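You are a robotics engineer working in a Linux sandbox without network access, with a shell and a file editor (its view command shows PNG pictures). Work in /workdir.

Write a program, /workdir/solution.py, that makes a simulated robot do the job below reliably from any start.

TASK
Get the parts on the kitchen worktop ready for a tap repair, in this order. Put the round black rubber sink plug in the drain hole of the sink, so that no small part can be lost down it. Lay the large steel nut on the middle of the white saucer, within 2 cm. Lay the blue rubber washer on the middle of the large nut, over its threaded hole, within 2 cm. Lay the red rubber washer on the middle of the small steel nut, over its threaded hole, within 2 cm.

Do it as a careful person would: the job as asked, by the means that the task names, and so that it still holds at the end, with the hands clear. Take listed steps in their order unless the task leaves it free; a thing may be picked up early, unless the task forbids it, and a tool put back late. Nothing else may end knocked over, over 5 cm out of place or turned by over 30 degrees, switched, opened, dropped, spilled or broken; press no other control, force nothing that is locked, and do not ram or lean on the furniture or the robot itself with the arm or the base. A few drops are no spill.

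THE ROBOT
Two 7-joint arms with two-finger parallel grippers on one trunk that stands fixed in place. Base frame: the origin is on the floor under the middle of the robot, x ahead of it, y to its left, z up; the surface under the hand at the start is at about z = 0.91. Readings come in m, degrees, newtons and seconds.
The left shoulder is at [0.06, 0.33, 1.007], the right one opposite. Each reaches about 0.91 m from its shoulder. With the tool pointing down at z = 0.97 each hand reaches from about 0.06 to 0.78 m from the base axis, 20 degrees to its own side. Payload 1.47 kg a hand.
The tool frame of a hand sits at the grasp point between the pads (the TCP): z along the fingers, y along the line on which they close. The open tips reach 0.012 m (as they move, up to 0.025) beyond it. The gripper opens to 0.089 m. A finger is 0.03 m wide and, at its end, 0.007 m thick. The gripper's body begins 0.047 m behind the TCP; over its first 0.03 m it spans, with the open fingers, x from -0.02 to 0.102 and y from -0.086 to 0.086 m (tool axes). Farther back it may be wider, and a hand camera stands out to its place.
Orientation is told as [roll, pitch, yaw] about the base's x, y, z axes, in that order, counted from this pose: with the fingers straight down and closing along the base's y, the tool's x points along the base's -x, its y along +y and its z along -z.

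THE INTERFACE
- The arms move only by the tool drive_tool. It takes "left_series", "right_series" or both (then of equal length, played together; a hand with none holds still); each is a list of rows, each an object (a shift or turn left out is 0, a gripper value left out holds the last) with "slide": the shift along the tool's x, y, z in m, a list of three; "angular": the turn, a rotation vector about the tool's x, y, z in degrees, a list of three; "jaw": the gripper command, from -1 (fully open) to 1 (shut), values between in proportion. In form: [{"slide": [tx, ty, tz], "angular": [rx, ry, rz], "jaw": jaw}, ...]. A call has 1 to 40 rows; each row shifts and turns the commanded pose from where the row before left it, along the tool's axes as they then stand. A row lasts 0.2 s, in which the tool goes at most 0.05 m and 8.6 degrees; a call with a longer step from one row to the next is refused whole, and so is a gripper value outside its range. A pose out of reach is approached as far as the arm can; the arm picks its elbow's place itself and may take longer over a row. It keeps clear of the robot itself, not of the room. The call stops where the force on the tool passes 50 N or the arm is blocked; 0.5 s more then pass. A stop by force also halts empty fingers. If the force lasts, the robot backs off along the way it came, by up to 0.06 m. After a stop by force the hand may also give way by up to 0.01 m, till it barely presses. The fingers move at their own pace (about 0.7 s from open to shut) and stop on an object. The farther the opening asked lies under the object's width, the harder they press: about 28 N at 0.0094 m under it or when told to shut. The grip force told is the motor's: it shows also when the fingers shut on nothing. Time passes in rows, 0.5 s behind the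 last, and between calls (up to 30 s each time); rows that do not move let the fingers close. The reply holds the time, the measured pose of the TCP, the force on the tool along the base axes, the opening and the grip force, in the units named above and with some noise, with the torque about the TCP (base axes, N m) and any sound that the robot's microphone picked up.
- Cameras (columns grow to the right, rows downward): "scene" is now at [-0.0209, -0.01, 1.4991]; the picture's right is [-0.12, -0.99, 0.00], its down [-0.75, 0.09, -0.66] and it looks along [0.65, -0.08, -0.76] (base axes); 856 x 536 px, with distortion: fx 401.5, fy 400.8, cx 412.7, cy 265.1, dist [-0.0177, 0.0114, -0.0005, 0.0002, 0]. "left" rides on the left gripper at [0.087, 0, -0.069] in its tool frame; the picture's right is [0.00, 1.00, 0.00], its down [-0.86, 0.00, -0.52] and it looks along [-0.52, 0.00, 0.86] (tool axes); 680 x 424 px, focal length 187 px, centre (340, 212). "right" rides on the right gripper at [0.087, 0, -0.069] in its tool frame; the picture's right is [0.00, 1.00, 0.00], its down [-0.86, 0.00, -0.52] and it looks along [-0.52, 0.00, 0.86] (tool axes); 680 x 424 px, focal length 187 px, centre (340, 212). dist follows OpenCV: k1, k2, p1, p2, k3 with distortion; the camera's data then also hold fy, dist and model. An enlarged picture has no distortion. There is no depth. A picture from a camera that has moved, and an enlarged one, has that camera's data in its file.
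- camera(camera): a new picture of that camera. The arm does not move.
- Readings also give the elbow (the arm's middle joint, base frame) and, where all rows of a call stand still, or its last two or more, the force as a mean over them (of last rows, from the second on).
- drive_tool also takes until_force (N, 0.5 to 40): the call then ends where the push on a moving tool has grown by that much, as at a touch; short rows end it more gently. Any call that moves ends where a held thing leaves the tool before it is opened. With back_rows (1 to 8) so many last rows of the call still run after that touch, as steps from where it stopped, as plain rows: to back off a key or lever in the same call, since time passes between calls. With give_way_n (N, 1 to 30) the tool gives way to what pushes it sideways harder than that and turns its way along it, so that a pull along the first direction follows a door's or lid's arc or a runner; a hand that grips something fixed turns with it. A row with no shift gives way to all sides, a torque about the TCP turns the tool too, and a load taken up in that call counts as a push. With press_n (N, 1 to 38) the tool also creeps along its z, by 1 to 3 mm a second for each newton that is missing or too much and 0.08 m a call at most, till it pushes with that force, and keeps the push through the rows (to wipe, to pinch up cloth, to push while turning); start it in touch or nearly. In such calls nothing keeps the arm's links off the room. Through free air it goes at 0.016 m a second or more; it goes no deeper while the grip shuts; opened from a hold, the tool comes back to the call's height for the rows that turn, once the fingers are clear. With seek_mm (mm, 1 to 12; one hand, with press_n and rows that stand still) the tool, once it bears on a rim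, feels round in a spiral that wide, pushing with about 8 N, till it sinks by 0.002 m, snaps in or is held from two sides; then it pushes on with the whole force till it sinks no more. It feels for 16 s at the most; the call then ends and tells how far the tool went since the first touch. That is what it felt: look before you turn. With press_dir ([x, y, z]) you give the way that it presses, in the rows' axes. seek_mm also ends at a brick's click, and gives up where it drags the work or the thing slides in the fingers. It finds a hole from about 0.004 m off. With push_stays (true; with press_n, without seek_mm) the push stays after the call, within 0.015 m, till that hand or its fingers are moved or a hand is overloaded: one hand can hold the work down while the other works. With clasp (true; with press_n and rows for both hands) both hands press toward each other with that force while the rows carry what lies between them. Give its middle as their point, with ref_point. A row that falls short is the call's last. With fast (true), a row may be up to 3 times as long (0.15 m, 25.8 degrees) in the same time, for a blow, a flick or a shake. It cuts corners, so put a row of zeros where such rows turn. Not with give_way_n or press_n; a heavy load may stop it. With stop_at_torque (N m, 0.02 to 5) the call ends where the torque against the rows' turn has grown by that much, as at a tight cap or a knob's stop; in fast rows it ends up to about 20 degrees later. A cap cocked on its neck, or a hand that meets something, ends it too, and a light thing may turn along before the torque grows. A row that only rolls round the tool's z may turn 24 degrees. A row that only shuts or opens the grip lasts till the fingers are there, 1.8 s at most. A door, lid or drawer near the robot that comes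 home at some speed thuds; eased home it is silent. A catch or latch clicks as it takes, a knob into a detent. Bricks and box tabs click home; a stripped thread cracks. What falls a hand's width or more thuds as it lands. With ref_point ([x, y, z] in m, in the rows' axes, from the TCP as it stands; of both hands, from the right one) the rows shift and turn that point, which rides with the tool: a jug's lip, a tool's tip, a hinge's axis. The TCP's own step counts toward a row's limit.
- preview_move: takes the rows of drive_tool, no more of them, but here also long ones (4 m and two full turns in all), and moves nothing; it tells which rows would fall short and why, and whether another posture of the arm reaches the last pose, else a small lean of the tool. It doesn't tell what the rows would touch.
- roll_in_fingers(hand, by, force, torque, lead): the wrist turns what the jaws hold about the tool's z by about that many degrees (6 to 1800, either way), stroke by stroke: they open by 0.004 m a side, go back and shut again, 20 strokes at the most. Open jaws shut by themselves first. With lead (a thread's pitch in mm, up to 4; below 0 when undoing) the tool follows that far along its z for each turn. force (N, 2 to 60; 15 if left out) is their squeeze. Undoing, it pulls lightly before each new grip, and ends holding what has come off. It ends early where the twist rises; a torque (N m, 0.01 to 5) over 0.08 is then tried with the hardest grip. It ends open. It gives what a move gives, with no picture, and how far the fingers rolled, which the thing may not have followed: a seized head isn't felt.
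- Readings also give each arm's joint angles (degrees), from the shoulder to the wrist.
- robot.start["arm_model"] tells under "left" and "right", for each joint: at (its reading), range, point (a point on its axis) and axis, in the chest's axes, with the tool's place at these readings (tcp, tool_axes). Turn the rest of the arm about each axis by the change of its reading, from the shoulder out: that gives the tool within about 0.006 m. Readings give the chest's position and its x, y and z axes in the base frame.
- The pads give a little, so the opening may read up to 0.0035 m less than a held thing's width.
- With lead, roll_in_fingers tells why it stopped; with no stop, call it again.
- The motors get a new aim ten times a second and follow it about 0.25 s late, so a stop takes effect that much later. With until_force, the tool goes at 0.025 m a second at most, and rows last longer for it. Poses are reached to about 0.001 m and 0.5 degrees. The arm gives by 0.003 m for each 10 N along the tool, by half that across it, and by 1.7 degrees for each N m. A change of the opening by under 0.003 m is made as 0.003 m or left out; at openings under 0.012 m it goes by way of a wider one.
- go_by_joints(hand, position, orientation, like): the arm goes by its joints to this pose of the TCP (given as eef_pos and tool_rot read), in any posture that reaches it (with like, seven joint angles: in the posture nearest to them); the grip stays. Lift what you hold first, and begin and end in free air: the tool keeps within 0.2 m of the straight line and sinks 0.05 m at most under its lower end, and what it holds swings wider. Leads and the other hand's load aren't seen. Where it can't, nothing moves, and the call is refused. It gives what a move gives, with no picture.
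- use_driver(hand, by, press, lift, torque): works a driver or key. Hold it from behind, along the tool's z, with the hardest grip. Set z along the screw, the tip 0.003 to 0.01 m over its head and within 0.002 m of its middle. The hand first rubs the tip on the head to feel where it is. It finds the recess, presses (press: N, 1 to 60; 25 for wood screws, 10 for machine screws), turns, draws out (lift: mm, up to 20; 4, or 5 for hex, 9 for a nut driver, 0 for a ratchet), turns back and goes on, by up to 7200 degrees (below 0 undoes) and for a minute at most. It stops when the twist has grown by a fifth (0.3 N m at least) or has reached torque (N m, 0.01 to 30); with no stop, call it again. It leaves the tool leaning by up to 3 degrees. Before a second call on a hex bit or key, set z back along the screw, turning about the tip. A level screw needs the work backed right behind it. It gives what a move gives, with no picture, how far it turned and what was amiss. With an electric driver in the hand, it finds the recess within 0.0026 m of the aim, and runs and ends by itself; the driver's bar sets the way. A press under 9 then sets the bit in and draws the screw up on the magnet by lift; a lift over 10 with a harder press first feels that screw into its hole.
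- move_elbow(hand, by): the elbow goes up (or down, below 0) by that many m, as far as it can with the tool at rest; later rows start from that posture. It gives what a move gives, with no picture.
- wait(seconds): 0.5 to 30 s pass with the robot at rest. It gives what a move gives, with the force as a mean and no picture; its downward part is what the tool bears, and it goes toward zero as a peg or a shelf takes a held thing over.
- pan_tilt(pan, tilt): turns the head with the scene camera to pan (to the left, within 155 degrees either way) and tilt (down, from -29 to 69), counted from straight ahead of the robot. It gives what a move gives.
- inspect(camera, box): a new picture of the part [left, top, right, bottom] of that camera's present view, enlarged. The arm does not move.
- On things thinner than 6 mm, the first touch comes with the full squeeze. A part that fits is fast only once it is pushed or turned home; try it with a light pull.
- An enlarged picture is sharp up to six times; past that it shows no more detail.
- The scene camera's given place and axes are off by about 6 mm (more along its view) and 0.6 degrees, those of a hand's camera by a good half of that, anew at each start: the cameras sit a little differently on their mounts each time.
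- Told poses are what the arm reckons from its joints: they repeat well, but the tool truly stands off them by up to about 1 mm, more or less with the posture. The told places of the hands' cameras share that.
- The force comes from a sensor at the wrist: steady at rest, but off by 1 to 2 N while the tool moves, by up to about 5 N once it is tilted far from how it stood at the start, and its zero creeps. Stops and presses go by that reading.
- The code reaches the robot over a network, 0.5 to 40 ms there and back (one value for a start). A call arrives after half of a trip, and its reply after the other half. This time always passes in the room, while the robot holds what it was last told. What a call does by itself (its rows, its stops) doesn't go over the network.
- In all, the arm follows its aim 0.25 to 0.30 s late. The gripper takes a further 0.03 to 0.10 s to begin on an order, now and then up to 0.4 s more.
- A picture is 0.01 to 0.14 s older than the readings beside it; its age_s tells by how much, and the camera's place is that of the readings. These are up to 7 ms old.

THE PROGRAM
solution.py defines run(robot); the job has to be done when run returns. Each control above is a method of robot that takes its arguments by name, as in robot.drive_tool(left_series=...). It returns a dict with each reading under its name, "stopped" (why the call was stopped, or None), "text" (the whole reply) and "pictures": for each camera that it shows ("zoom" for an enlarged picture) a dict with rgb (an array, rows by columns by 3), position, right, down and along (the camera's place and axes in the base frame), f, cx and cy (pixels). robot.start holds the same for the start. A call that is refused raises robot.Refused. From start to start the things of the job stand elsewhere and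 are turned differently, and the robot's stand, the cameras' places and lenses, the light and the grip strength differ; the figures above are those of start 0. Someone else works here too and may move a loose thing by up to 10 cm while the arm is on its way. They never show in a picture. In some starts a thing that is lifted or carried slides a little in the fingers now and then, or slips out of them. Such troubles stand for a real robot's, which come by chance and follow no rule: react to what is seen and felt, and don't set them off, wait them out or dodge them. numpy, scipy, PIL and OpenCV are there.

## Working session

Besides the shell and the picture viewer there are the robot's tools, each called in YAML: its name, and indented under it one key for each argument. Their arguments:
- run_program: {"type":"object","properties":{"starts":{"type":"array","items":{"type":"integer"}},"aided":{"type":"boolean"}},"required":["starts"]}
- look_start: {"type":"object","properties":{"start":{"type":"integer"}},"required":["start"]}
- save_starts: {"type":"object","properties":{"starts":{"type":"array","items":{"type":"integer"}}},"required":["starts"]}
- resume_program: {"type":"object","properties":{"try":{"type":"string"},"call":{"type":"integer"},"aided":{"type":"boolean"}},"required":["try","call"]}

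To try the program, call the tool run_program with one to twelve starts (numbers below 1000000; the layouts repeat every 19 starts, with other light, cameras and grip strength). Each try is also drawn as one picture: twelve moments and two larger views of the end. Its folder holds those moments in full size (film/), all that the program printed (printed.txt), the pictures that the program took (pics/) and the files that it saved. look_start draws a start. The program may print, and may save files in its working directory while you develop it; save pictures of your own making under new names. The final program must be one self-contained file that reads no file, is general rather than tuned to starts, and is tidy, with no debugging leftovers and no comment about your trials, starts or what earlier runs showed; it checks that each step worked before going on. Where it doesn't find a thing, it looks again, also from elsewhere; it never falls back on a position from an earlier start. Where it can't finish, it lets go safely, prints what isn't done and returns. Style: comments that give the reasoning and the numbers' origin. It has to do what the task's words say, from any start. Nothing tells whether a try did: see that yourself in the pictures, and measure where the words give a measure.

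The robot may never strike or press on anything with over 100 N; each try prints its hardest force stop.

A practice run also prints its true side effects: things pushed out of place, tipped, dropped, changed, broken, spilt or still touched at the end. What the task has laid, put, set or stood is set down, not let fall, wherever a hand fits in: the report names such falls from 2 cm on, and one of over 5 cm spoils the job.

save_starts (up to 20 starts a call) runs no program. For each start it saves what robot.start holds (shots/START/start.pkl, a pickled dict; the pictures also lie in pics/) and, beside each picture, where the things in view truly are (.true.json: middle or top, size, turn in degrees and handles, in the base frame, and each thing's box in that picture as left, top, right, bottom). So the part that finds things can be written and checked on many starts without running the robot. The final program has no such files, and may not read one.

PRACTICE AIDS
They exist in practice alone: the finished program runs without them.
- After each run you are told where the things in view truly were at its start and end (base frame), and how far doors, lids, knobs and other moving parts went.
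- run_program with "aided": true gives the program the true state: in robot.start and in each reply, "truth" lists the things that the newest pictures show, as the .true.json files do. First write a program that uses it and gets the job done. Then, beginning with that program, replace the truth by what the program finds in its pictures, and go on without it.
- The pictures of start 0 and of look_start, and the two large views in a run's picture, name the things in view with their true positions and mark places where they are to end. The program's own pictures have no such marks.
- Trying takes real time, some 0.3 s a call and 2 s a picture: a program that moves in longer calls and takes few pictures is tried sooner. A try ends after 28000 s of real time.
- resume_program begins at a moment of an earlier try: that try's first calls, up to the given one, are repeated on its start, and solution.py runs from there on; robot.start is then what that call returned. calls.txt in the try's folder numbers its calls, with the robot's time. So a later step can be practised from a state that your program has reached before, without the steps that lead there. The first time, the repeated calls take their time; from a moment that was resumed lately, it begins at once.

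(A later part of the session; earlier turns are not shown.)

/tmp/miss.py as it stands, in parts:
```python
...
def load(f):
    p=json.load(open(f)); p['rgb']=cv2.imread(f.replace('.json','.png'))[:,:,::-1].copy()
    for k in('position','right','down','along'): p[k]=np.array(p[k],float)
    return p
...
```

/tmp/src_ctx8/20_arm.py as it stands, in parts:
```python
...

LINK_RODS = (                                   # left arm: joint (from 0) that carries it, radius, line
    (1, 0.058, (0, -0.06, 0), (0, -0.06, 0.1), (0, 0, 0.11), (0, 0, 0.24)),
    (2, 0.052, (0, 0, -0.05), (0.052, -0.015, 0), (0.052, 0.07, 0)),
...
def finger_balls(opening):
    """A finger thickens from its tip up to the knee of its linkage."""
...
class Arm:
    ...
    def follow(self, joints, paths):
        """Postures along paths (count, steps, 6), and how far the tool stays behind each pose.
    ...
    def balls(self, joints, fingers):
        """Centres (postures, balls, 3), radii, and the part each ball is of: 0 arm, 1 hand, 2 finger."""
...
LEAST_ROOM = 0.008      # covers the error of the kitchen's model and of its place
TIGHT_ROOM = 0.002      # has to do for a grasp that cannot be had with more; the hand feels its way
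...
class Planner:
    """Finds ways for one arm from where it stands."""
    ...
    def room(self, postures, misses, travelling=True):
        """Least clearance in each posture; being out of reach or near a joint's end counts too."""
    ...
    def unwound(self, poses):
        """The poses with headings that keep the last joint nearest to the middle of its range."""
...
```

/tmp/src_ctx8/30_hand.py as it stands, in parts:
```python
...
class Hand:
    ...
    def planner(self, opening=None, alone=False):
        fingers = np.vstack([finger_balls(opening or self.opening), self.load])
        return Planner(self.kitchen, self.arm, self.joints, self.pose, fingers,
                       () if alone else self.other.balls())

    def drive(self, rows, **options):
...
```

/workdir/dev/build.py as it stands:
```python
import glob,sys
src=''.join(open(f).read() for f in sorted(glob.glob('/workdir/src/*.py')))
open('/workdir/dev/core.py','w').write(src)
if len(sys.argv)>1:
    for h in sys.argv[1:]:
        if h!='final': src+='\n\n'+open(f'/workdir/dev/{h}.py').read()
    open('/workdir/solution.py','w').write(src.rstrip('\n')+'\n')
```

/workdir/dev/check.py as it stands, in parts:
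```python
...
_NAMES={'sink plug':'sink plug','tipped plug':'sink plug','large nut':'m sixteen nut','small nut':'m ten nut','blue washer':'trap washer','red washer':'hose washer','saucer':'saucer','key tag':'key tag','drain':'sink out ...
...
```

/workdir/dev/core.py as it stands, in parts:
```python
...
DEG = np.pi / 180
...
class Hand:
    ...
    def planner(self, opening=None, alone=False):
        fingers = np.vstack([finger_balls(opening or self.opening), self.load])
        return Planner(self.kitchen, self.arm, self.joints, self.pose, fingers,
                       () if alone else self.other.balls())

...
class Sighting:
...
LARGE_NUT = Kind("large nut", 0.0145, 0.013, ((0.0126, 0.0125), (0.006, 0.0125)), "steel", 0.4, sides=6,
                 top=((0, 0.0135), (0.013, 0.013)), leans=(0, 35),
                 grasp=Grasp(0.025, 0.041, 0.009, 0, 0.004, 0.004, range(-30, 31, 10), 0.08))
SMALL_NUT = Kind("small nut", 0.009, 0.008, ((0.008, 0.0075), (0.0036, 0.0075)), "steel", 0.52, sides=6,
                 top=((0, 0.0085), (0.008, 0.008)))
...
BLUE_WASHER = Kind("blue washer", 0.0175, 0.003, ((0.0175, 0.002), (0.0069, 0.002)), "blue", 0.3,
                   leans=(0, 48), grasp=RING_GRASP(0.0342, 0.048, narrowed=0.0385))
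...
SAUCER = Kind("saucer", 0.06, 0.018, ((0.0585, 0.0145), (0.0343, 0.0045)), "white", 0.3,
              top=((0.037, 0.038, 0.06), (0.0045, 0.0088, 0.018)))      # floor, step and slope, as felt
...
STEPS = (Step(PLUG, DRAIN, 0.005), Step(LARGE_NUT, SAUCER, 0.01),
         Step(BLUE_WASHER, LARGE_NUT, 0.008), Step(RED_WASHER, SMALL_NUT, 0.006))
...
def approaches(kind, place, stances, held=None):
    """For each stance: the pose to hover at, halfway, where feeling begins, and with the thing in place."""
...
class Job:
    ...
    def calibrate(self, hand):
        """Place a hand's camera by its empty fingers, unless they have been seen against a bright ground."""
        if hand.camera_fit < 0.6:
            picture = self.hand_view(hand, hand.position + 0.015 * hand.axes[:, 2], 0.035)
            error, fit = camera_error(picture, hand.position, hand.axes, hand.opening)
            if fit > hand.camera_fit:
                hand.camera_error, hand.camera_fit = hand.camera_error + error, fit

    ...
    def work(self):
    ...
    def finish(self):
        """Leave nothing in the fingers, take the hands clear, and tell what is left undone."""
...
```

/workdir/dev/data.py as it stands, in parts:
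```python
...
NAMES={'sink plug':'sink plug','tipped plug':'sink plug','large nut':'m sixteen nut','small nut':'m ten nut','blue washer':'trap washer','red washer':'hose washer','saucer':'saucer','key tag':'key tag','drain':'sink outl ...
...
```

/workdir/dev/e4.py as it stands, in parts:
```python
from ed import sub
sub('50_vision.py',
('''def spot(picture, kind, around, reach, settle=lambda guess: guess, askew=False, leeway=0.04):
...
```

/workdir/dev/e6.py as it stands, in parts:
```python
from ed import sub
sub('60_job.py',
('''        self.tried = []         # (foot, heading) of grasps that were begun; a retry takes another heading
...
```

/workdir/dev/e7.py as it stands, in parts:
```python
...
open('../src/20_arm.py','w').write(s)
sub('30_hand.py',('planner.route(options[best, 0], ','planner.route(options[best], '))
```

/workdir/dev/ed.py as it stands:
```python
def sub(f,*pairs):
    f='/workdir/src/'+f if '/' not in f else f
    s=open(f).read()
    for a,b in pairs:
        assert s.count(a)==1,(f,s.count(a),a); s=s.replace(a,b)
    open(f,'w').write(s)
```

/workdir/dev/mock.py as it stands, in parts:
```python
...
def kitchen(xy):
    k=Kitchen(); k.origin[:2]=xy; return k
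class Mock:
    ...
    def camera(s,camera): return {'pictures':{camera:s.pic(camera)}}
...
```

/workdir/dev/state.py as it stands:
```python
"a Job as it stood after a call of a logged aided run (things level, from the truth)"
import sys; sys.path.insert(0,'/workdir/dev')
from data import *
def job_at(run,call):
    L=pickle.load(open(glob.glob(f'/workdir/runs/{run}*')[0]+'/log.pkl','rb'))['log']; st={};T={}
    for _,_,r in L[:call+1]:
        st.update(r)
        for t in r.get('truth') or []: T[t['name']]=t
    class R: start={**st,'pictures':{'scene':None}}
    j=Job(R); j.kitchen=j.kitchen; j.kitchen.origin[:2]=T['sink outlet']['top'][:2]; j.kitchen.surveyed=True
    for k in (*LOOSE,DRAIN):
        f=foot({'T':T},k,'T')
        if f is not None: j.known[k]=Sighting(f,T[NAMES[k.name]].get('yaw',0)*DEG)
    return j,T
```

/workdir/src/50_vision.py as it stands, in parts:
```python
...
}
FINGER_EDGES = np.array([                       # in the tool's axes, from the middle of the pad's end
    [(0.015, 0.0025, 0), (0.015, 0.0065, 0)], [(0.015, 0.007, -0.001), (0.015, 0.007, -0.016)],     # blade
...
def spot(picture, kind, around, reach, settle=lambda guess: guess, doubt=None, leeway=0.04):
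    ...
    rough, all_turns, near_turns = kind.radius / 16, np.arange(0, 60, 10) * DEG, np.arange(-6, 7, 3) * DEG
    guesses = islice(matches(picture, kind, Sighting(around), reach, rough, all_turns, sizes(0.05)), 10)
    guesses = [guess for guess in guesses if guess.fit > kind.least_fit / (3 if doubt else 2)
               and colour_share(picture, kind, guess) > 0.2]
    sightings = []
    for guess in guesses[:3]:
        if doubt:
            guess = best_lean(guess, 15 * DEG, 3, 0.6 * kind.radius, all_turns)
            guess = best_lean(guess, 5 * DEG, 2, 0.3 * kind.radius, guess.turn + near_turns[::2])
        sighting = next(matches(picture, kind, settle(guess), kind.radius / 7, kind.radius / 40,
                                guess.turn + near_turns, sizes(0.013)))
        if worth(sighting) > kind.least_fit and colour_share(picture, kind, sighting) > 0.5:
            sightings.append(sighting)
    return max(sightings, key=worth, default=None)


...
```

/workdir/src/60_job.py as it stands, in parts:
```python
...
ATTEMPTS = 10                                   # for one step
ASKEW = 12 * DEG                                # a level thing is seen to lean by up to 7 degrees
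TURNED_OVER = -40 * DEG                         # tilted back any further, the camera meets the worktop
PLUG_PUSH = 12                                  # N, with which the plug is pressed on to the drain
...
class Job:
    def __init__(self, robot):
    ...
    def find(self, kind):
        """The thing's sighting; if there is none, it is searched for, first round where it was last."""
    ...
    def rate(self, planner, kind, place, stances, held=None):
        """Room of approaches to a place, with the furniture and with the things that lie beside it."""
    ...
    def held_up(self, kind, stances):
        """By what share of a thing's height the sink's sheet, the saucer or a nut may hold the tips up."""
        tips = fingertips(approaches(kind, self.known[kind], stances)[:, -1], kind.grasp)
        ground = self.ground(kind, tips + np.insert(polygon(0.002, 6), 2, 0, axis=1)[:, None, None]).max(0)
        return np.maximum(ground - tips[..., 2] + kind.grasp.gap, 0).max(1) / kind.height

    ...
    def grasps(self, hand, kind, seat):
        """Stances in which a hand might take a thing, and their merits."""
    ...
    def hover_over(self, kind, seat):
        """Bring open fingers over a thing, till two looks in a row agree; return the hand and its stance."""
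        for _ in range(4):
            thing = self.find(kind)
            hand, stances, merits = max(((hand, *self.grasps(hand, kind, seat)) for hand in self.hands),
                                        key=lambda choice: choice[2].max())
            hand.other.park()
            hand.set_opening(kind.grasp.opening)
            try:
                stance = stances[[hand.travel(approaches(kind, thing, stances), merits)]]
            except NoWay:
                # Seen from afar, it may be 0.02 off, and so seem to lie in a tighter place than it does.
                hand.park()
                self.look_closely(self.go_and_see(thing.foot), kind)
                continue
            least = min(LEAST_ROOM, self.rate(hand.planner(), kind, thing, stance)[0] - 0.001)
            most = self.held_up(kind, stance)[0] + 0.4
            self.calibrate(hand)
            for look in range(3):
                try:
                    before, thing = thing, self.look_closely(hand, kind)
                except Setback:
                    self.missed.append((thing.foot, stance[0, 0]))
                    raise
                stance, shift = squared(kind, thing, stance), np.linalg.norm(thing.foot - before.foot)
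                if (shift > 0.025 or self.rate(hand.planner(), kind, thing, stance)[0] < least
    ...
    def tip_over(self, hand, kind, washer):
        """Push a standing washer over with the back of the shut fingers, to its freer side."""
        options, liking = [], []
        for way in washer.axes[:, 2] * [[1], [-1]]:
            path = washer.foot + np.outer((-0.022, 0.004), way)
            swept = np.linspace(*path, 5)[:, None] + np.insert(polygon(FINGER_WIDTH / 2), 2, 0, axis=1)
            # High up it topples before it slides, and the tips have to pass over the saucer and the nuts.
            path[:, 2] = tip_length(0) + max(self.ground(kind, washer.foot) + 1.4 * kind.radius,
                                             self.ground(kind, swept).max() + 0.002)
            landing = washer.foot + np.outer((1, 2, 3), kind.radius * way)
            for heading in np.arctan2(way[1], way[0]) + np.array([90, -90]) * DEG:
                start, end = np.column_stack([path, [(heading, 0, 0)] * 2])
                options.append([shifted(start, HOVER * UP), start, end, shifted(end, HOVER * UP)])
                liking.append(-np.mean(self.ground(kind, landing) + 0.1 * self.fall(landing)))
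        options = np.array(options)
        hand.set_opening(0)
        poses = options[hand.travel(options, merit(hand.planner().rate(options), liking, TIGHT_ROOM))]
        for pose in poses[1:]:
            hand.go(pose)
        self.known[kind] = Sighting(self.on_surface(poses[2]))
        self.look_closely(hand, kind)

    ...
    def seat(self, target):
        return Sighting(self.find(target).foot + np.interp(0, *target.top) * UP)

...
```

```bash
cd /workdir/dev; export OMP_NUM_THREADS=1; cat replay.py; cat > /tmp/leanstat.py <<'E'
import sys; sys.path.insert(0,'/workdir/dev')
from data import *
from collections import Counter
C=Counter()
for d in sorted(glob.glob('/workdir/runs/0[23]*')):
    if not os.path.exists(d+'/log.pkl'): continue
    L=pickle.load(open(d+'/log.pkl','rb')); T={}; Q={}
    for q in L['queries']: Q.setdefault(q[0],[]).append(q)
    for i,(n,a,r) in enumerate(L['log']):
        for t in r.get('truth') or []: T[t['name']]=t
        for q in Q.get(i,[]):
            t=T.get(NAMES[q[1]])
            if q[5] and len(q[5])>4 and t and 'tilt' in t and min(t['tilt'],180-t['tilt'])<=1 and np.linalg.norm(q[5][4])>0 and a.get('camera')!='scene':
                C[d[-12:],q[1],round(np.linalg.norm(q[5][4])/DEG),round(t['centre'][2],3)]+=1
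for k,v in C.items(): print(k,v)
E
python3 /tmp/leanstat.py | head -70
```

```text
"re-run the logged queries through the present vision: replay.py RUN askew(0/1) [kindname]"
import sys,time,collections; sys.path.insert(0,'/workdir/dev')
from data import *
S=collections.defaultdict(list); askew=int(sys.argv[2]); K={}
def job_for(p):
    j=Job.__new__(Job)
    if p['run'] not in K:
        L=pickle.load(open(p['run']+'/log.pkl','rb'))['log']
        o=next(t['top'] for _,_,r in L for t in r.get('truth') or [] if t['name']=='sink outlet'); K[p['run']]=kitchen(o[:2])
    j.kitchen=K[p['run']]; j.known={}; j.lost={k:0 for k in LOOSE} if askew else {}
    for k in (SAUCER,LARGE_NUT,SMALL_NUT):
        f=foot(p,k,'T')
        if f is not None and f[2]<.92: j.known[k]=Sighting(f)
    return j
if __name__=='__main__':
  for p in pictures(sys.argv[1]):
    for _,n,around,reach,eye,old in p['queries']:
        k=KINDS[n]
        if reach in(.012,.018) or k is DRAIN or (askew and not k.grasp) or (len(sys.argv)>3 and sys.argv[3] not in n): continue
        t=p['T'].get(NAMES[n]); j=job_for(p); p['position']=eye; t0=time.time(); s=j.sight(p,k,around,reach); dt=time.time()-t0
        tag='head' if p['cam']=='scene' else 'close' if reach<=.06 else 'wide'; S['time',tag].append([dt]*6)
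        if s is None:
            if old is not None or (reach<=.03 and t and np.abs(t['centre']-around)[:2].max()<reach): print('  miss',p['id'],n,reach,'old fit',old and round(old[3],2),'tilt',t and t['tilt'])
            continue
        if t is None: print('  ?',p['id'],n,s.foot,round(s.fit,2)); continue
        e=(s.foot+s.axes[:,2]*k.height/2-t['centre'])*1000
        if np.linalg.norm(e[:2])>(25 if tag=='head' else 6) or abs(s.tilt/DEG-t['tilt'])>10: print('  OFF',p['id'],n,tag,reach,e.round(),'fit',round(s.fit,2),round(s.size,3),'lean',(s.lean[:2]/DEG).round(),'true',t['tilt'])
        else: S[n,tag+' askew'*(t['tilt']>4)].append([np.linalg.norm(e[:2]),e[2],s.fit,s.size,abs(s.tilt/DEG-t['tilt']),old is None])
  for key in sorted(S):
    a=np.array(S[key]); print(key,len(a),'xy %.1f max %.1f | z %.1f..%.1f | fit %.2f min %.2f | size %.3f..%.3f | tilt err %.0f | new %d'%(a[:,0].mean(),a[:,0].max(),a[:,1].min(),a[:,1].max(),a[:,2].mean(),a[:,2].min(),a[:,3].min(),a[:,3].max(),a[:,4].max(),a[:,5].sum()))
('022_start230', 'blue washer', 5, 0.916) 21
('022_start230', 'blue washer', 7, 0.916) 10
('022_start230', 'blue washer', 16, 0.916) 1
('022_start230', 'blue washer', 18, 0.916) 1
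('022_start230', 'blue washer', 22, 0.916) 1
('022_start235', 'blue washer', 7, 0.916) 23
('022_start235', 'blue washer', 5, 0.916) 3
('022_start235', 'blue washer', 11, 0.916) 2
('026_start230', 'blue washer', 5, 0.916) 1
('027_start231', 'sink plug', 5, 0.78) 1
('029_start232', 'sink plug', 7, 0.78) 14
('029_start232', 'sink plug', 11, 0.78) 3
('029_start232', 'tipped plug', 40, 0.78) 6
('029_start232', 'sink plug', 14, 0.78) 1
('029_start232', 'sink plug', 18, 0.78) 1
('029_start232', 'tipped plug', 39, 0.78) 6
('029_start232', 'sink plug', 5, 0.78) 1
('029_start232', 'sink plug', 15, 0.78) 1
('029_start232', 'sink plug', 16, 0.78) 1
('029_start232', 'sink plug', 10, 0.78) 1
('029_start236', 'sink plug', 5, 0.78) 3
('033_start266', 'sink plug', 5, 0.78) 1
('036_start273', 'red washer', 5, 0.911) 3
('036_start273', 'red washer', 5, 0.913) 1
('036_start275', 'blue washer', 5, 0.911) 13
```

```bash
cd /workdir/dev; export OMP_NUM_THREADS=1; cat > /tmp/e.py <<'E'
from ed import sub
sub('60_job.py',('''ASKEW = 12 * DEG                                # a level thing is seen to lean by up to 7 degrees
''',''))
sub('50_vision.py',('''FINGER_EDGES = np.array([ ''','''ASKEW = 12 * DEG        # a level thing is seen to lean by up to 7 degrees
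FINGER_EDGES = np.array([ '''),
('''guess.turn + near_turns[::2])
''','''guess.turn + near_turns[::2])
            if guess.tilt < ASKEW:              # so slight a lean counts only if the ground calls for it
                guess = min(replace(guess, lean=np.zeros(3)), guess, key=doubt)
'''))
E
PYTHONPATH=. python3 /tmp/e.py; python3 build.py
cat > /tmp/lu.py <<'E'
import sys; sys.path.insert(0,'/workdir/dev')
from state import *
j,T=job_at('036_start275',325)
L=pickle.load(open('/workdir/runs/036_start275/log.pkl','rb'))
for q in L['queries']:
    if q[1]=='blue washer' and q[5] and q[0] in (294,298,303,325,329,333):
        s=Sighting(*q[5]); j.known[BLUE_WASHER]=s; j.lost[BLUE_WASHER]=s.foot
        for h in j.hands:
            st,m=j.grasps(h,BLUE_WASHER,j.seat(LARGE_NUT)); i=np.argsort(-m)[:3]
            pl=h.planner(0.048,alone=True); room=j.rate(pl,BLUE_WASHER,s,st)
            print(q[0],h.name,(s.lean/DEG).round(),'n',np.isfinite(m).sum(),'room max %.3f'%room.max(),[(np.round(st[k]/(DEG,DEG,DEG,1),1).tolist(),round(m[k],3),round(room[k],3),round(j.held_up(BLUE_WASHER,st[[k]])[0],2)) for k in i if np.isfinite(m[k])])
E
python3 /tmp/lu.py; sed -n '/    def route/,$p' ../src/20_arm.py; python3 show.py 3 420 036_275/332 036_275/336 036_275/342
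```

```text
294 left [-10. -30.   0.] n 377 room max 0.024 [([165.0, 0.0, 0.0, 0.6], np.float64(0.003), np.float64(0.009), np.float64(0.08)), ([165.0, -8.0, 0.0, 0.0], np.float64(0.002), np.float64(0.009), np.float64(0.0)), ([165.0, -8.0, 0.0, 0.6], np.float64(0.002), np.float64(0.009), np.float64(0.0))]
294 right [-10. -30.   0.] n 79 room max 0.023 [([15.0, 0.0, 0.0, -0.6], np.float64(-0.027), np.float64(0.004), np.float64(2.64)), ([165.0, 32.0, 0.0, 0.6], np.float64(-0.031), np.float64(0.013), np.float64(1.17)), ([165.0, 24.0, 0.0, 0.6], np.float64(-0.032), np.float64(0.004), np.float64(2.3))]
298 left [-10. -25.   0.] n 392 room max 0.020 [([150.0, -8.0, 0.0, 0.0], np.float64(0.003), np.float64(0.009), np.float64(0.0)), ([165.0, -8.0, 0.0, 0.6], np.float64(0.003), np.float64(0.009), np.float64(0.0)), ([150.0, -8.0, 0.0, 0.6], np.float64(0.003), np.float64(0.009), np.float64(0.0))]
298 right [-10. -25.   0.] n 111 room max 0.021 [([150.0, 0.0, 0.0, 0.6], np.float64(0.002), np.float64(0.008), np.float64(0.24)), ([135.0, 0.0, 0.0, 0.6], np.float64(-0.014), np.float64(0.008), np.float64(1.5)), ([165.0, 32.0, 0.0, 0.6], np.float64(-0.023), np.float64(0.014), np.float64(0.73))]
303 left [ -5. -25.   0.] n 378 room max 0.035 [([150.0, 0.0, 0.0, 0.6], np.float64(0.005), np.float64(0.009), np.float64(0.0)), ([165.0, 0.0, 0.0, 0.6], np.float64(0.005), np.float64(0.009), np.float64(0.0)), ([180.0, 0.0, 0.0, 0.6], np.float64(0.005), np.float64(0.009), np.float64(0.05))]
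303 right [ -5. -25.   0.] n 110 room max 0.029 [([150.0, 0.0, 0.0, 0.6], np.float64(0.002), np.float64(0.003), np.float64(0.0)), ([165.0, 32.0, 0.0, 0.0], np.float64(-0.005), np.float64(0.014), np.float64(0.0)), ([165.0, 32.0, 0.0, -0.6], np.float64(-0.005), np.float64(0.013), np.float64(0.0))]
325 left [-10. -30.   0.] n 377 room max 0.025 [([165.0, 0.0, 0.0, 0.6], np.float64(0.003), np.float64(0.009), np.float64(0.12)), ([165.0, -8.0, 0.0, 0.0], np.float64(0.002), np.float64(0.009), np.float64(0.0)), ([165.0, -8.0, 0.0, 0.6], np.float64(0.002), np.float64(0.009), np.float64(0.0))]
325 right [-10. -30.   0.] n 80 room max 0.024 [([15.0, 0.0, 0.0, -0.6], np.float64(-0.028), np.float64(0.004), np.float64(2.69)), ([165.0, 32.0, 0.0, 0.6], np.float64(-0.032), np.float64(0.013), np.float64(1.21)), ([165.0, 24.0, 0.0, 0.6], np.float64(-0.032), np.float64(0.003), np.float64(2.34))]
329 left [-10. -30.   0.] n 377 room max 0.024 [([165.0, 0.0, 0.0, 0.6], np.float64(0.003), np.float64(0.009), np.float64(0.07)), ([165.0, -8.0, 0.0, 0.0], np.float64(0.002), np.float64(0.009), np.float64(0.0)), ([165.0, -8.0, 0.0, 0.6], np.float64(0.002), np.float64(0.009), np.float64(0.0))]
329 right [-10. -30.   0.] n 79 room max 0.023 [([15.0, 0.0, 0.0, -0.6], np.float64(-0.027), np.float64(0.004), np.float64(2.63)), ([165.0, 32.0, 0.0, 0.6], np.float64(-0.03), np.float64(0.013), np.float64(1.16)), ([165.0, 24.0, 0.0, 0.6], np.float64(-0.032), np.float64(0.003), np.float64(2.28))]
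333 left [-10. -30.   0.] n 377 room max 0.024 [([165.0, 0.0, 0.0, 0.6], np.float64(0.003), np.float64(0.009), np.float64(0.07)), ([165.0, -8.0, 0.0, 0.0], np.float64(0.002), np.float64(0.009), np.float64(0.0)), ([165.0, -8.0, 0.0, 0.6], np.float64(0.002), np.float64(0.009), np.float64(0.0))]
333 right [-10. -30.   0.] n 78 room max 0.023 [([15.0, 0.0, 0.0, -0.6], np.float64(-0.027), np.float64(0.004), np.float64(2.64)), ([165.0, 32.0, 0.0, 0.6], np.float64(-0.031), np.float64(0.013), np.float64(1.17)), ([165.0, 24.0, 0.0, 0.6], np.float64(-0.032), np.float64(0.003), np.float64(2.29))]
    def route(self, option, way_in, fall):
        """Corners of a clear way to an option, or None. With a load, fall tells where a slip would be bad.

        Corners are drawn at random round a first guess, and drawn again round the best of them.
        The guesses are the straight line and, out of a tight place, the way that led into it.
        """
        def judge(corners, step):
            paths = subdivide(corners, step)
            postures, misses = self.arm.follow(self.joints, paths)
            room = self.room(postures, misses)
            # The elbow's place at the goal depends on the way there, so the approach is checked with it.
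            approach = self.arm.follow(postures[:, -1], np.tile(option, (len(paths), 1, 1)))
            last = self.room(*approach, travelling=False).min(1)
            # A way may start or end in a tighter place than is allowed, provided that it gets no tighter.
            least = np.minimum(room[:, 0], np.maximum(room[:, -1], TIGHT_ROOM)) - 0.001
            breach = (np.maximum(np.minimum(LEAST_ROOM, least) - room.min(1), 0)
                      + np.maximum(min(LEAST_ROOM, promised - 0.001) - last, 0))
            risk = 30 * np.minimum(fall(paths[:, 1:, :3]), 0.4) if fall else 0
            pinch = (1 - room[:, 1:] / AMPLE_ROOM) ** 2
            cost = (stride(np.diff(paths, axis=1)) * (1 + 12 * pinch + risk)).sum(1) + 300 * breach
            return cost, breach, paths, room

        option, promised = self.unwound(option), self.rate(option[None])[0]
        goal = option[0]
        direct = np.array([[self.pose, goal]])
        _, (breach,), (path,), (room,) = judge(direct, 0.01)
        falls = fall(path[:, :3]) if fall else np.zeros(2)
        if (breach == 0 and room.min() > min(*room[[0, -1]], 0.025) - 0.002
                and falls.max() < falls[[0, -1]].max() + 0.02):
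            return direct[0]
        guesses = [(np.linspace(self.pose, goal, 4), 1.0), (np.linspace(self.pose, goal, 5), 1.5)]
        if way_in is not None:
            back = self.unwound(way_in[-2::-1][:3])
            guesses.insert(1, (np.vstack([self.pose, back, (back[-1] + goal) / 2, goal]), 0.4))
        for mean, spread in guesses:
            scatter = np.zeros_like(mean)
            scatter[1:-1] = spread * np.array([0.08, 0.08, 0.05, 0.5, 0.25, 0.08])
            best = mean[None]
            for _ in range(10):
                # Each corner is drawn with a spread of its own, so that a good one may stay put.
                draws = RANDOM.normal(mean, scatter * RANDOM.uniform(0, 1.6, (60, len(mean), 1)))
                corners = np.concatenate([best, draws])
                best = corners[np.argsort(judge(corners, 0.03)[0])[:8]]
                mean, scatter = best.mean(0), 0.5 * scatter + 0.5 * best.std(0)
            cost, breach, _, _ = judge(best, 0.008)
            if breach[cost.argmin()] == 0:
                return best[cost.argmin()]
        return None

    def legs(self, corners):
        """The end and the least room of each leg; none turns by so much that its way is in doubt."""
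        path = subdivide(corners[None], 0.008)[0]
        room = self.room(*self.arm.follow(self.joints, path[None]))[0]
        first = 0
        for index in range(1, len(path)):
            at_corner = np.isclose(path[index], corners[1:]).all(1).any()
            if at_corner or abs(path[index, 3] - path[first, 3]) > 150 * DEG:
                yield path[index], room[first:index + 1].min()
                first = index
```

View /workdir/dev/t.png

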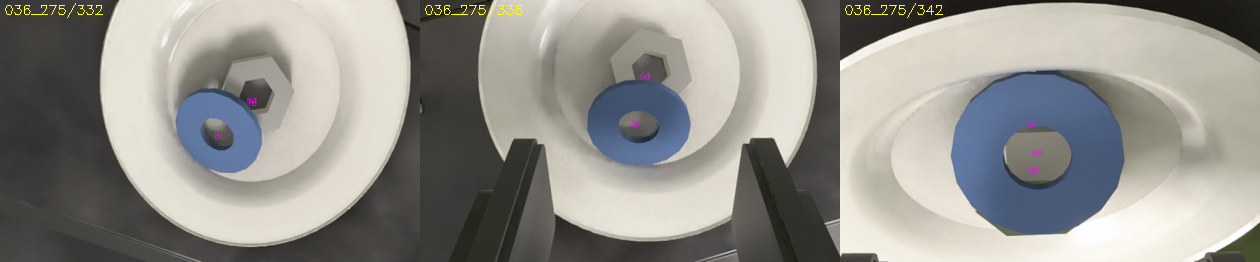

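```bash
cd /workdir/dev; export OMP_NUM_THREADS=1; cat > /tmp/lu2.py <<'E'
import sys; sys.path.insert(0,'/workdir/dev')
from state import *
j,T=job_at('036_start275',327)
L=pickle.load(open('/workdir/runs/036_start275/log.pkl','rb'))
q=[q for q in L['queries'] if q[1]=='blue washer' and q[5] and q[0]==325][0]
s=Sighting(*q[5]); j.known[BLUE_WASHER]=s; j.lost[BLUE_WASHER]=s.foot
h=j.hands[0]; print(h.pose,h.other.pose,h.other.joints/DEG)
st,m=j.grasps(h,BLUE_WASHER,j.seat(LARGE_NUT)); i=np.argsort(-m)[:400:20]
opt=approaches(BLUE_WASHER,s,st)
a=h.planner(0.048,alone=True).rate(opt); b=h.planner(0.048).rate(opt)
for k in i: print(st[k]/(DEG,DEG,DEG,1),round(m[k],3),round(a[k],3),round(b[k],3),opt[k,0,3:]/DEG)
print('best with other',np.max(np.where(b>.002,m,-9)))
pl=h.planner(0.048); k=i[0]
o=pl.unwound(opt[[k]]); way=np.linspace(pl.pose,o[:,0],16,axis=1); P,_=h.arm.follow(pl.joints,np.concatenate([way,o],1))
c,r,parts=h.arm.balls(P[0,16:17],pl.fingers); ob=h.other.balls(); d=cdist(c[0],ob[:,:3])-r[:,None]-ob[:,3]; u,v=np.unravel_index(d.argmin(),d.shape); print(d.min(),c[0,u],parts[u],ob[v])
E
python3 /tmp/lu2.py; sed -n '/^class Planner/,/def room/p' ../src/20_arm.py; grep -n "MARGIN =" ../src/20_arm.py
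```

```text
[ 0.2803  0.3594  1.0199  0.0017 -0.0017  0.0017] [ 0.2194 -0.52    1.1     0.      0.      0.0017] [-43.2 -44.3  -4.1 131.5  -2.8  92.8 -46.2]
[165.    0.    0.    0.6] 0.003 0.035 -0.036 [164.4909 -31.5768   1.8002]
[165. -32.   0.   0.] -0.009 0.012 -0.09 [164.4909 -63.5768   1.8002]
[135. -24.   0.   0.] -0.018 0.013 -0.051 [138.5027 -52.8436 -13.5613]
[195. -32.   0.   0.] -0.034 0.022 -0.099 [-169.0894  -59.1965   16.792 ]
[105.  -16.    0.    0.6] -0.045 0.024 -0.024 [109.3545 -34.7407 -25.948 ]
[270.    8.    0.   -0.6] -0.051 0.026 -0.02 [-87.0567  19.0186  29.8293]
[255.    8.    0.   -0.6] -0.054 0.024 -0.012 [-104.4028   10.1128   31.5594]
[270.  -24.    0.   -0.6] -0.056 0.013 -0.02 [-87.0567 -12.9814  29.8293]
[165.   8.   0.   0.] -0.058 0.035 -0.04 [164.4909 -23.5768   1.8002]
[255.  -24.    0.   -0.6] -0.06 0.022 -0.034 [-104.4028  -21.8871   31.5594]
[165.  32.   0.   0.] -0.062 0.035 -0.01 [164.4909   0.4232   1.8002]
[ 30.  -24.    0.   -0.6] -0.065 0.035 0.021 [ 25.4039  -1.7784 -23.0978]
[285.   0.   0.   0.] -0.069 0.023 -0.025 [-70.6455  18.7407  25.948 ]
[195.   16.    0.    0.6] -0.074 0.035 -0.041 [-169.0894  -11.1965   16.792 ]
[240.    0.    0.   -0.6] -0.078 0.019 -0.017 [-121.9479   -7.0374   30.9092]
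[285.  -16.    0.    0.6] -0.086 0.034 -0.013 [-70.6455   2.7407  25.948 ]
[195.    0.    0.   -0.6] -0.096 0.019 -0.059 [-169.0894  -27.1965   16.792 ]
[120.  16.   0.   0.] -0.112 0.035 0.001 [124.5091  -8.7359 -20.3573]
[300.  -24.    0.    0.6] -0.145 0.023 0.01 [-55.4909   0.7359  20.3573]
[345.  24.   0.   0.] -inf -0.139 -0.139 [-15.5091  55.5768  -1.8002]
best with other -0.044733058298257
-0.01019333204529859 [ 0.1576 -0.2476  1.0009] 1 [ 0.101  -0.2862  1.0072  0.058 ]
class Planner:
    """Finds ways for one arm from where it stands."""

    def __init__(self, kitchen, arm, joints, pose, fingers, other_arm=()):
        self.kitchen, self.arm, self.joints, self.pose, self.fingers = kitchen, arm, joints, pose, fingers
        body = np.array([*balls_along(*HEAD_AND_MAST), *other_arm])
        self.from_body = Field(lambda points: (cdist(points, body[:, :3]) - body[:, 3]).min(1),
                               (-0.4, -1, 0.7), (0.95, 1.2, 1.6), 0.04)

    def room(self, postures, misses, travelling=True):
159:ARM_MARGIN = 0.01       # extra for the links, whose touch the wrist's sensor would not feel
160:SELF_MARGIN = 0.03      # extra toward the robot's own body, where it stops short by itself
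```

```bash
cd /workdir/dev; cat > /tmp/e.py <<'E'
from ed import sub
sub('30_hand.py',('''        fingers = np.vstack([finger_balls(opening or self.opening), self.load])
        return Planner(self.kitchen, self.arm, self.joints, self.pose, fingers,
                       () if alone else self.other.balls())
''','''        """Alone, it counts on the other arm to make way, which that arm's shoulder cannot do."""
        fingers = np.vstack([finger_balls(opening or self.opening), self.load])
        return Planner(self.kitchen, self.arm, self.joints, self.pose, fingers,
                       [(*self.other.arm.shoulder, SHOULDER_RADIUS)] if alone else self.other.balls())
'''))
sub('20_arm.py',('''def __init__(self, kitchen, arm, joints, pose, fingers, other_arm=()):''','''def __init__(self, kitchen, arm, joints, pose, fingers, other_arm):'''),
('''
LINK_RODS = (''','''SHOULDER_RADIUS = 0.118                         # what the first link sweeps as it turns

LINK_RODS = ('''))
sub('60_job.py',('''        for _ in range(4):
            thing = self.find(kind)''','''        for choosy in (True, True, False, False):
            thing = self.find(kind)'''),
('''            least = min(LEAST_ROOM, self.rate(hand.planner(), kind, thing, stance)[0] - 0.001)
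            most = self.held_up(kind, stance)[0] + 0.4
''','''            # A new sighting may call for another stance, but the going to and fro has to end.
            room = self.rate(hand.planner(), kind, thing, stance)[0] if choosy else TIGHT_ROOM
            least = min(LEAST_ROOM, room - 0.001)
            most = self.held_up(kind, stance)[0] + (0.4 if choosy else np.inf)
'''))
E
PYTHONPATH=. python3 /tmp/e.py; python3 build.py; grep -n "Planner(" *.py | grep -v core; ls ../runs | grep "^02[45]"; tail -22 ../runs/024*/solution.py; sed -n 280,292p ../runs/036_start275/calls.txt; python3 calls.py 036_start275 286 286
```

```text
024_start223
025_start224
import numpy as np
def run(robot):
    def show(tag, r):
        t=[t for t in robot.camera(camera='right').get('truth') or [] if 'trap' in t['name']]
        print(tag, r['right_eef_pos'], r['right_width'], r['right_grip_force'], r['right_force'], [(x['centre'],x['tilt']) for x in t])
    show('start', robot.start)
    jaw=lambda w: robot.drive_tool(right_series=[{'jaw':1-2*w/0.089}])
    show('A', jaw(0.0306))
    show('A', robot.wait(seconds=1))
280 426.3 s drive_tool
281 427.2 s drive_tool
282 428.2 s drive_tool
283 429.1 s drive_tool
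284 430.1 s drive_tool
285 431.9 s drive_tool
286 434.5 s drive_tool
287 434.5 s inspect
288 438.0 s drive_tool
289 439.1 s move_elbow
290 440.1 s drive_tool
291 452.8 s drive_tool
292 453.7 s move_elbow
286 434 r 10  [ 0.2832 -0.2936  0.9943] [ -0.  -0. 162.] q [ -7 -54  12 153  10  81  16] w 0.03 G 0.1 F [-0.5  0.  -0.1]  the held thing left the tool
```

```bash
cd /workdir; cat > dev/t_resume.py <<'E'
# experiment: go on from a moment of a logged aided run at which a washer has just been lost
import pickle
_RUN, _CALL, _KIND = '036_start275', 286, BLUE_WASHER
def run(robot):
    L = pickle.load(open(f'/workdir/runs/{_RUN}/log.pkl', 'rb'))['log']; T = {}; st = {}
    for _, _, r in L[:_CALL + 1]:
        st.update(r)
        for t in r.get('truth') or []: T[t['name']] = t
    pics = {c: {**p, 'rgb': np.zeros((536, 856, 3) if c == 'scene' else (424, 680, 3), 'u1')} for c, p in L[0][2]['pictures'].items()}
    robot.start = {**st, **robot.start, 'pictures': pics}
    job = Job(robot); job.kitchen.origin[:2] = T['sink outlet']['top'][:2]; job.kitchen.surveyed = True
    job.scene = robot.camera(camera='scene')['pictures']['scene']
    for k in (SAUCER, LARGE_NUT, SMALL_NUT):
        t = T[_NAMES[k.name]]; job.known[k] = Sighting(np.array([*t['centre'][:2], t['foot_top_z'][0]]))
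    job.done = list(STEPS[:[s.kind for s in STEPS].index(_KIND)]); job.lost[_KIND] = job.hands[1].position
    for h in job.hands: h.asked = h.opening
    job.calibrate(job.hands[1])
    try: job.work()
    finally: job.finish()
E
python3 dev/build.py t_resume log check verb
```

```text
(no output)
```

resume_program:
  try: "036_start275"
  call: 286
  aided: true

```text
start 275: the program ran to its end; ended at 570 s after 105 calls; force stops 0; side effects: none; picture: runs/037_start275/film.png
truly, at the start (base frame, m): sink plug middle [0.559, -0.168, 0.925], turned -106.0 degrees; sink outlet top [0.525, 0.295, 0.767], turned -90.0 degrees; m sixteen nut middle [0.255, -0.561, 0.916], turned -64.0 degrees; saucer middle [0.305, -0.3, 0.919], turned -179.0 degrees; trap washer middle [0.273, -0.387, 0.911], turned -84.0 degrees; hose washer middle [0.294, -0.674, 0.911], turned -159.0 degrees; m ten nut middle [0.471, -0.625, 0.914], turned -111.0 degrees; key tag middle [0.32, -0.576, 0.911], turned 0.0 degrees; sponge middle [0.582, 0.55, 0.926]; tea towel middle [0.021, 0.565, 1.019], its own corners [[0.029, 0.598, 0.643], [0.017, 0.54, 0.647], [-0.019, 0.55, 1.242], [0.023, 0.599, 1.228]], 4% lying open; washing-up liquid bottle middle [0.715, 0.55, 1.04], turned -48.0 degrees; kettle middle [0.666, -0.714, 1.03], turned -78.0 degrees; kettle cord middle [0.747, -0.316, 0.945]; kettle switch middle [0.58, -0.757, 0.948], turned to 0.0 degrees (shut 0.0, open 14.0)
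truly, at the end (base frame, m): sink plug middle [0.559, -0.168, 0.925], turned -106.0 degrees; sink outlet top [0.525, 0.295, 0.767], turned -90.0 degrees; m sixteen nut middle [0.306, -0.294, 0.921], turned -31.0 degrees; saucer middle [0.306, -0.294, 0.919], turned -179.0 degrees; trap washer middle [0.313, -0.295, 0.929], turned -89.0 degrees; hose washer middle [0.473, -0.625, 0.919], turned -172.0 degrees; m ten nut middle [0.471, -0.625, 0.914], turned -111.0 degrees; key tag middle [0.32, -0.576, 0.911], turned 0.0 degrees; dishwasher start key middle [0.248, -0.365, 0.815], slid to -0.0 (shut 0.0, open 0.003); sponge middle [0.582, 0.55, 0.926]; dishwasher rinse key middle [0.248, -0.276, 0.835], slid to -0.0 (shut 0.0, open 0.003); dishwasher quick key middle [0.248, -0.238, 0.835], slid to -0.0 (shut 0.0, open 0.003); tea towel middle [0.021, 0.565, 1.019], its own corners [[0.029, 0.598, 0.643], [0.017, 0.54, 0.647], [-0.019, 0.55, 1.242], [0.023, 0.599, 1.228]], 4% lying open; washing-up liquid bottle middle [0.715, 0.55, 1.04], turned -48.0 degrees; cutlery drawer middle [0.448, -0.79, 0.797], slid to 0.0 (shut 0.0, open 0.42); kettle switch middle [0.58, -0.757, 0.948], turned to 0.0 degrees (shut 0.0, open 14.0)
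truly, parts that move: kettle switch turns from 0 (shut) to 14 (open) degrees: 0 at the start, 0 to 0 on the way, 0 at the end; cutlery drawer slides from 0 (shut) to 420 (open) mm: 0 at the start, 0 to 0 on the way, 0 at the end; tap lever turns from 0 (shut) to 28 (open) degrees: -0 at the start, -0 to -0 on the way, -0 at the end; portion drawer slides from 0 (shut) to 420 (open) mm: 0 at the start, 0 to 0 on the way, 0 at the end; dishwasher door turns from 0 (shut) to 89 (open) degrees: 0 at the start, 0 to 0 on the way, 0 at the end; dishwasher rinse key slides from 0 (shut) to 3 (open) mm: -0 at the start, -0 to -0 on the way, -0 at the end; dishwasher quick key slides from 0 (shut) to 3 (open) mm: -0 at the start, -0 to -0 on the way, -0 at the end; dishwasher eco key slides from 0 (shut) to 3 (open) mm: -0 at the start, -0 to -0 on the way, -0 at the end
Setback: it slipped out of the fingers.
The blue washer is on the large nut, 0.007 m from its middle.
The red washer is on the small nut, 0.002 m from its middle.
cpu 23 wall 139
```

```bash
cd /workdir/dev; export OMP_NUM_THREADS=1; cat > /tmp/e.py <<'E'
from ed import sub
sub('60_job.py',('''with the back of the shut fingers, to its freer side."""''','''with the shut fingers, to its freer side."""'''),
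('np.outer((-0.022, 0.004), way)','np.outer((-0.026, 0.003), way)'),
('''np.array([90, -90]) * DEG:''','''np.arange(0, 360, 90) * DEG:'''))
E
PYTHONPATH=. python3 /tmp/e.py; python3 build.py; nproc; sed -n 1,200p mock.py | grep -n "argv\|def \|class " ; (for g in "0 1 2 3 4" "5 6 7 8 9" "10 11 12 13 14" "15 16 17 18"; do timeout 550 python3 mock.py $g > /tmp/mock_${g%% *}.txt 2>&1 & done; wait); cat /tmp/mock_0.txt /tmp/mock_5.txt /tmp/mock_10.txt /tmp/mock_15.txt | cut -c1-150 | grep -v "is on the" | head -60
```

```text
1
6:def kitchen(xy):
8:class Mock:
9:    class Refused(Exception): pass
10:    def __init__(s,i,move=None):
23:    def axes(s,h): return Rotation.from_euler('xyz',s.st[h+'_tool_rot'],degrees=True).as_matrix()@TOOL_AT_REST
24:    def drive_tool(s,until_force=None,**k):
59:    def move_elbow(s,hand,by):
65:    def pan_tilt(s,**k): return {}
66:    def pic(s,c):
70:    def camera(s,camera): return {'pictures':{camera:s.pic(camera)}}
71:    def inspect(s,camera,box): return {'pictures':{'zoom':s.pic(camera)}}
72:def spot(pic,kind,around,reach,settle=None,doubt=None,leeway=0):
80:def travel(self,options,merits,fall=None):
87:    VERB='v' in sys.argv
88:    for i in [int(a) for a in sys.argv[1:] if a!='v']:
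== start 0 plug [ 0.039 -0.305  0.145]
   calls 83 pics 35 robot t 137 cpu 14 min room 0.0305 (14, 'left', 1, array([ 0.024, -0.252,  1.057]))
== start 1 plug [ 0.077 -0.473  0.145]
   calls 85 pics 45 robot t 141 cpu 14 min room 0.0255 (19, 'left', 1, array([-0.017, -0.311,  1.107]))
== start 2 plug [ 0.189 -0.249  0.145]
   calls 87 pics 44 robot t 145 cpu 15 min room 0.0286 (13, 'left', 2, array([ 0.092, -0.238,  1.077]))
== start 3 plug [-0.005 -0.294  0.145]
   calls 81 pics 33 robot t 144 cpu 13 min room 0.0326 (19, 'left', 1, array([-0.04 , -0.108,  1.015]))
== start 4 plug [ 0.182 -0.391  0.145]
   calls 102 pics 31 robot t 185 cpu 15 min room 0.026 (22, 'left', 1, array([-0.005, -0.334,  1.117]))
== start 5 plug [ 0.168 -0.427  0.145]
   calls 83 pics 33 robot t 150 cpu 14 min room 0.0134 (18, 'left', 2, array([ 0.017, -0.358,  1.065]))
== start 6 plug [ 0.037 -0.261  0.145]
   calls 81 pics 30 robot t 138 cpu 12 min room 0.0195 (14, 'left', 1, array([ 0.047, -0.26 ,  1.06 ]))
== start 7 plug [ 0.155 -0.446  0.145]
   calls 81 pics 29 robot t 161 cpu 13 min room 0.0162 (10, 'left', 1, array([ 0.016, -0.321,  1.119]))
== start 8 plug [ 0.208 -0.274  0.145]
   calls 87 pics 49 robot t 166 cpu 16 min room 0.0145 (13, 'left', 2, array([ 0.075, -0.224,  1.066]))
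== start 9 plug [ 0.034 -0.463  0.145]
   calls 85 pics 50 robot t 139 cpu 13 min room 0.0269 (19, 'left', 1, array([-0.03 , -0.323,  1.076]))
== start 10 plug [ 0.131 -0.428  0.145]
   calls 81 pics 33 robot t 141 cpu 13 min room 0.0234 (18, 'left', 1, array([ 0.021, -0.355,  1.115]))
== start 11 plug [ 0.205 -0.341  0.145]
   calls 102 pics 45 robot t 208 cpu 16 min room 0.0087 (17, 'right', 2, array([ 0.212, -0.412,  0.971]))
== start 12 plug [ 0.21  -0.24   0.145]
   calls 87 pics 44 robot t 152 cpu 15 min room 0.0289 (25, 'left', 1, array([ 0.081, -0.046,  1.044]))
== start 13 plug [ 0.187 -0.252  0.145]
   calls 85 pics 43 robot t 158 cpu 14 min room 0.015 (13, 'left', 2, array([ 0.07 , -0.229,  1.064]))
== start 14 plug [-0.014 -0.439  0.145]
   calls 83 pics 30 robot t 150 cpu 11 min room 0.0253 (20, 'left', 1, array([-0.009, -0.053,  1.017]))
== start 15 plug [ 0.122 -0.469  0.145]
   calls 83 pics 45 robot t 161 cpu 13 min room 0.0161 (19, 'left', 1, array([-0.006, -0.331,  1.104]))
== start 16 plug [ 0.039 -0.255  0.145]
   calls 83 pics 32 robot t 157 cpu 13 min room 0.0229 (13, 'left', 2, array([ 0.051, -0.267,  0.949]))
== start 17 plug [ 0.054 -0.37   0.145]
   calls 83 pics 32 robot t 150 cpu 14 min room 0.0181 (18, 'left', 1, array([ 0.025, -0.344,  1.117]))
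== start 18 plug [ 0.186 -0.305  0.145]
   calls 100 pics 35 robot t 194 cpu 28 min room 0.007 (18, 'left', 1, array([ 0.103, -0.365,  1.016]))
```

```bash
cd /workdir; python3 dev/build.py log check verb t_edge
```

```text
(no output)
```

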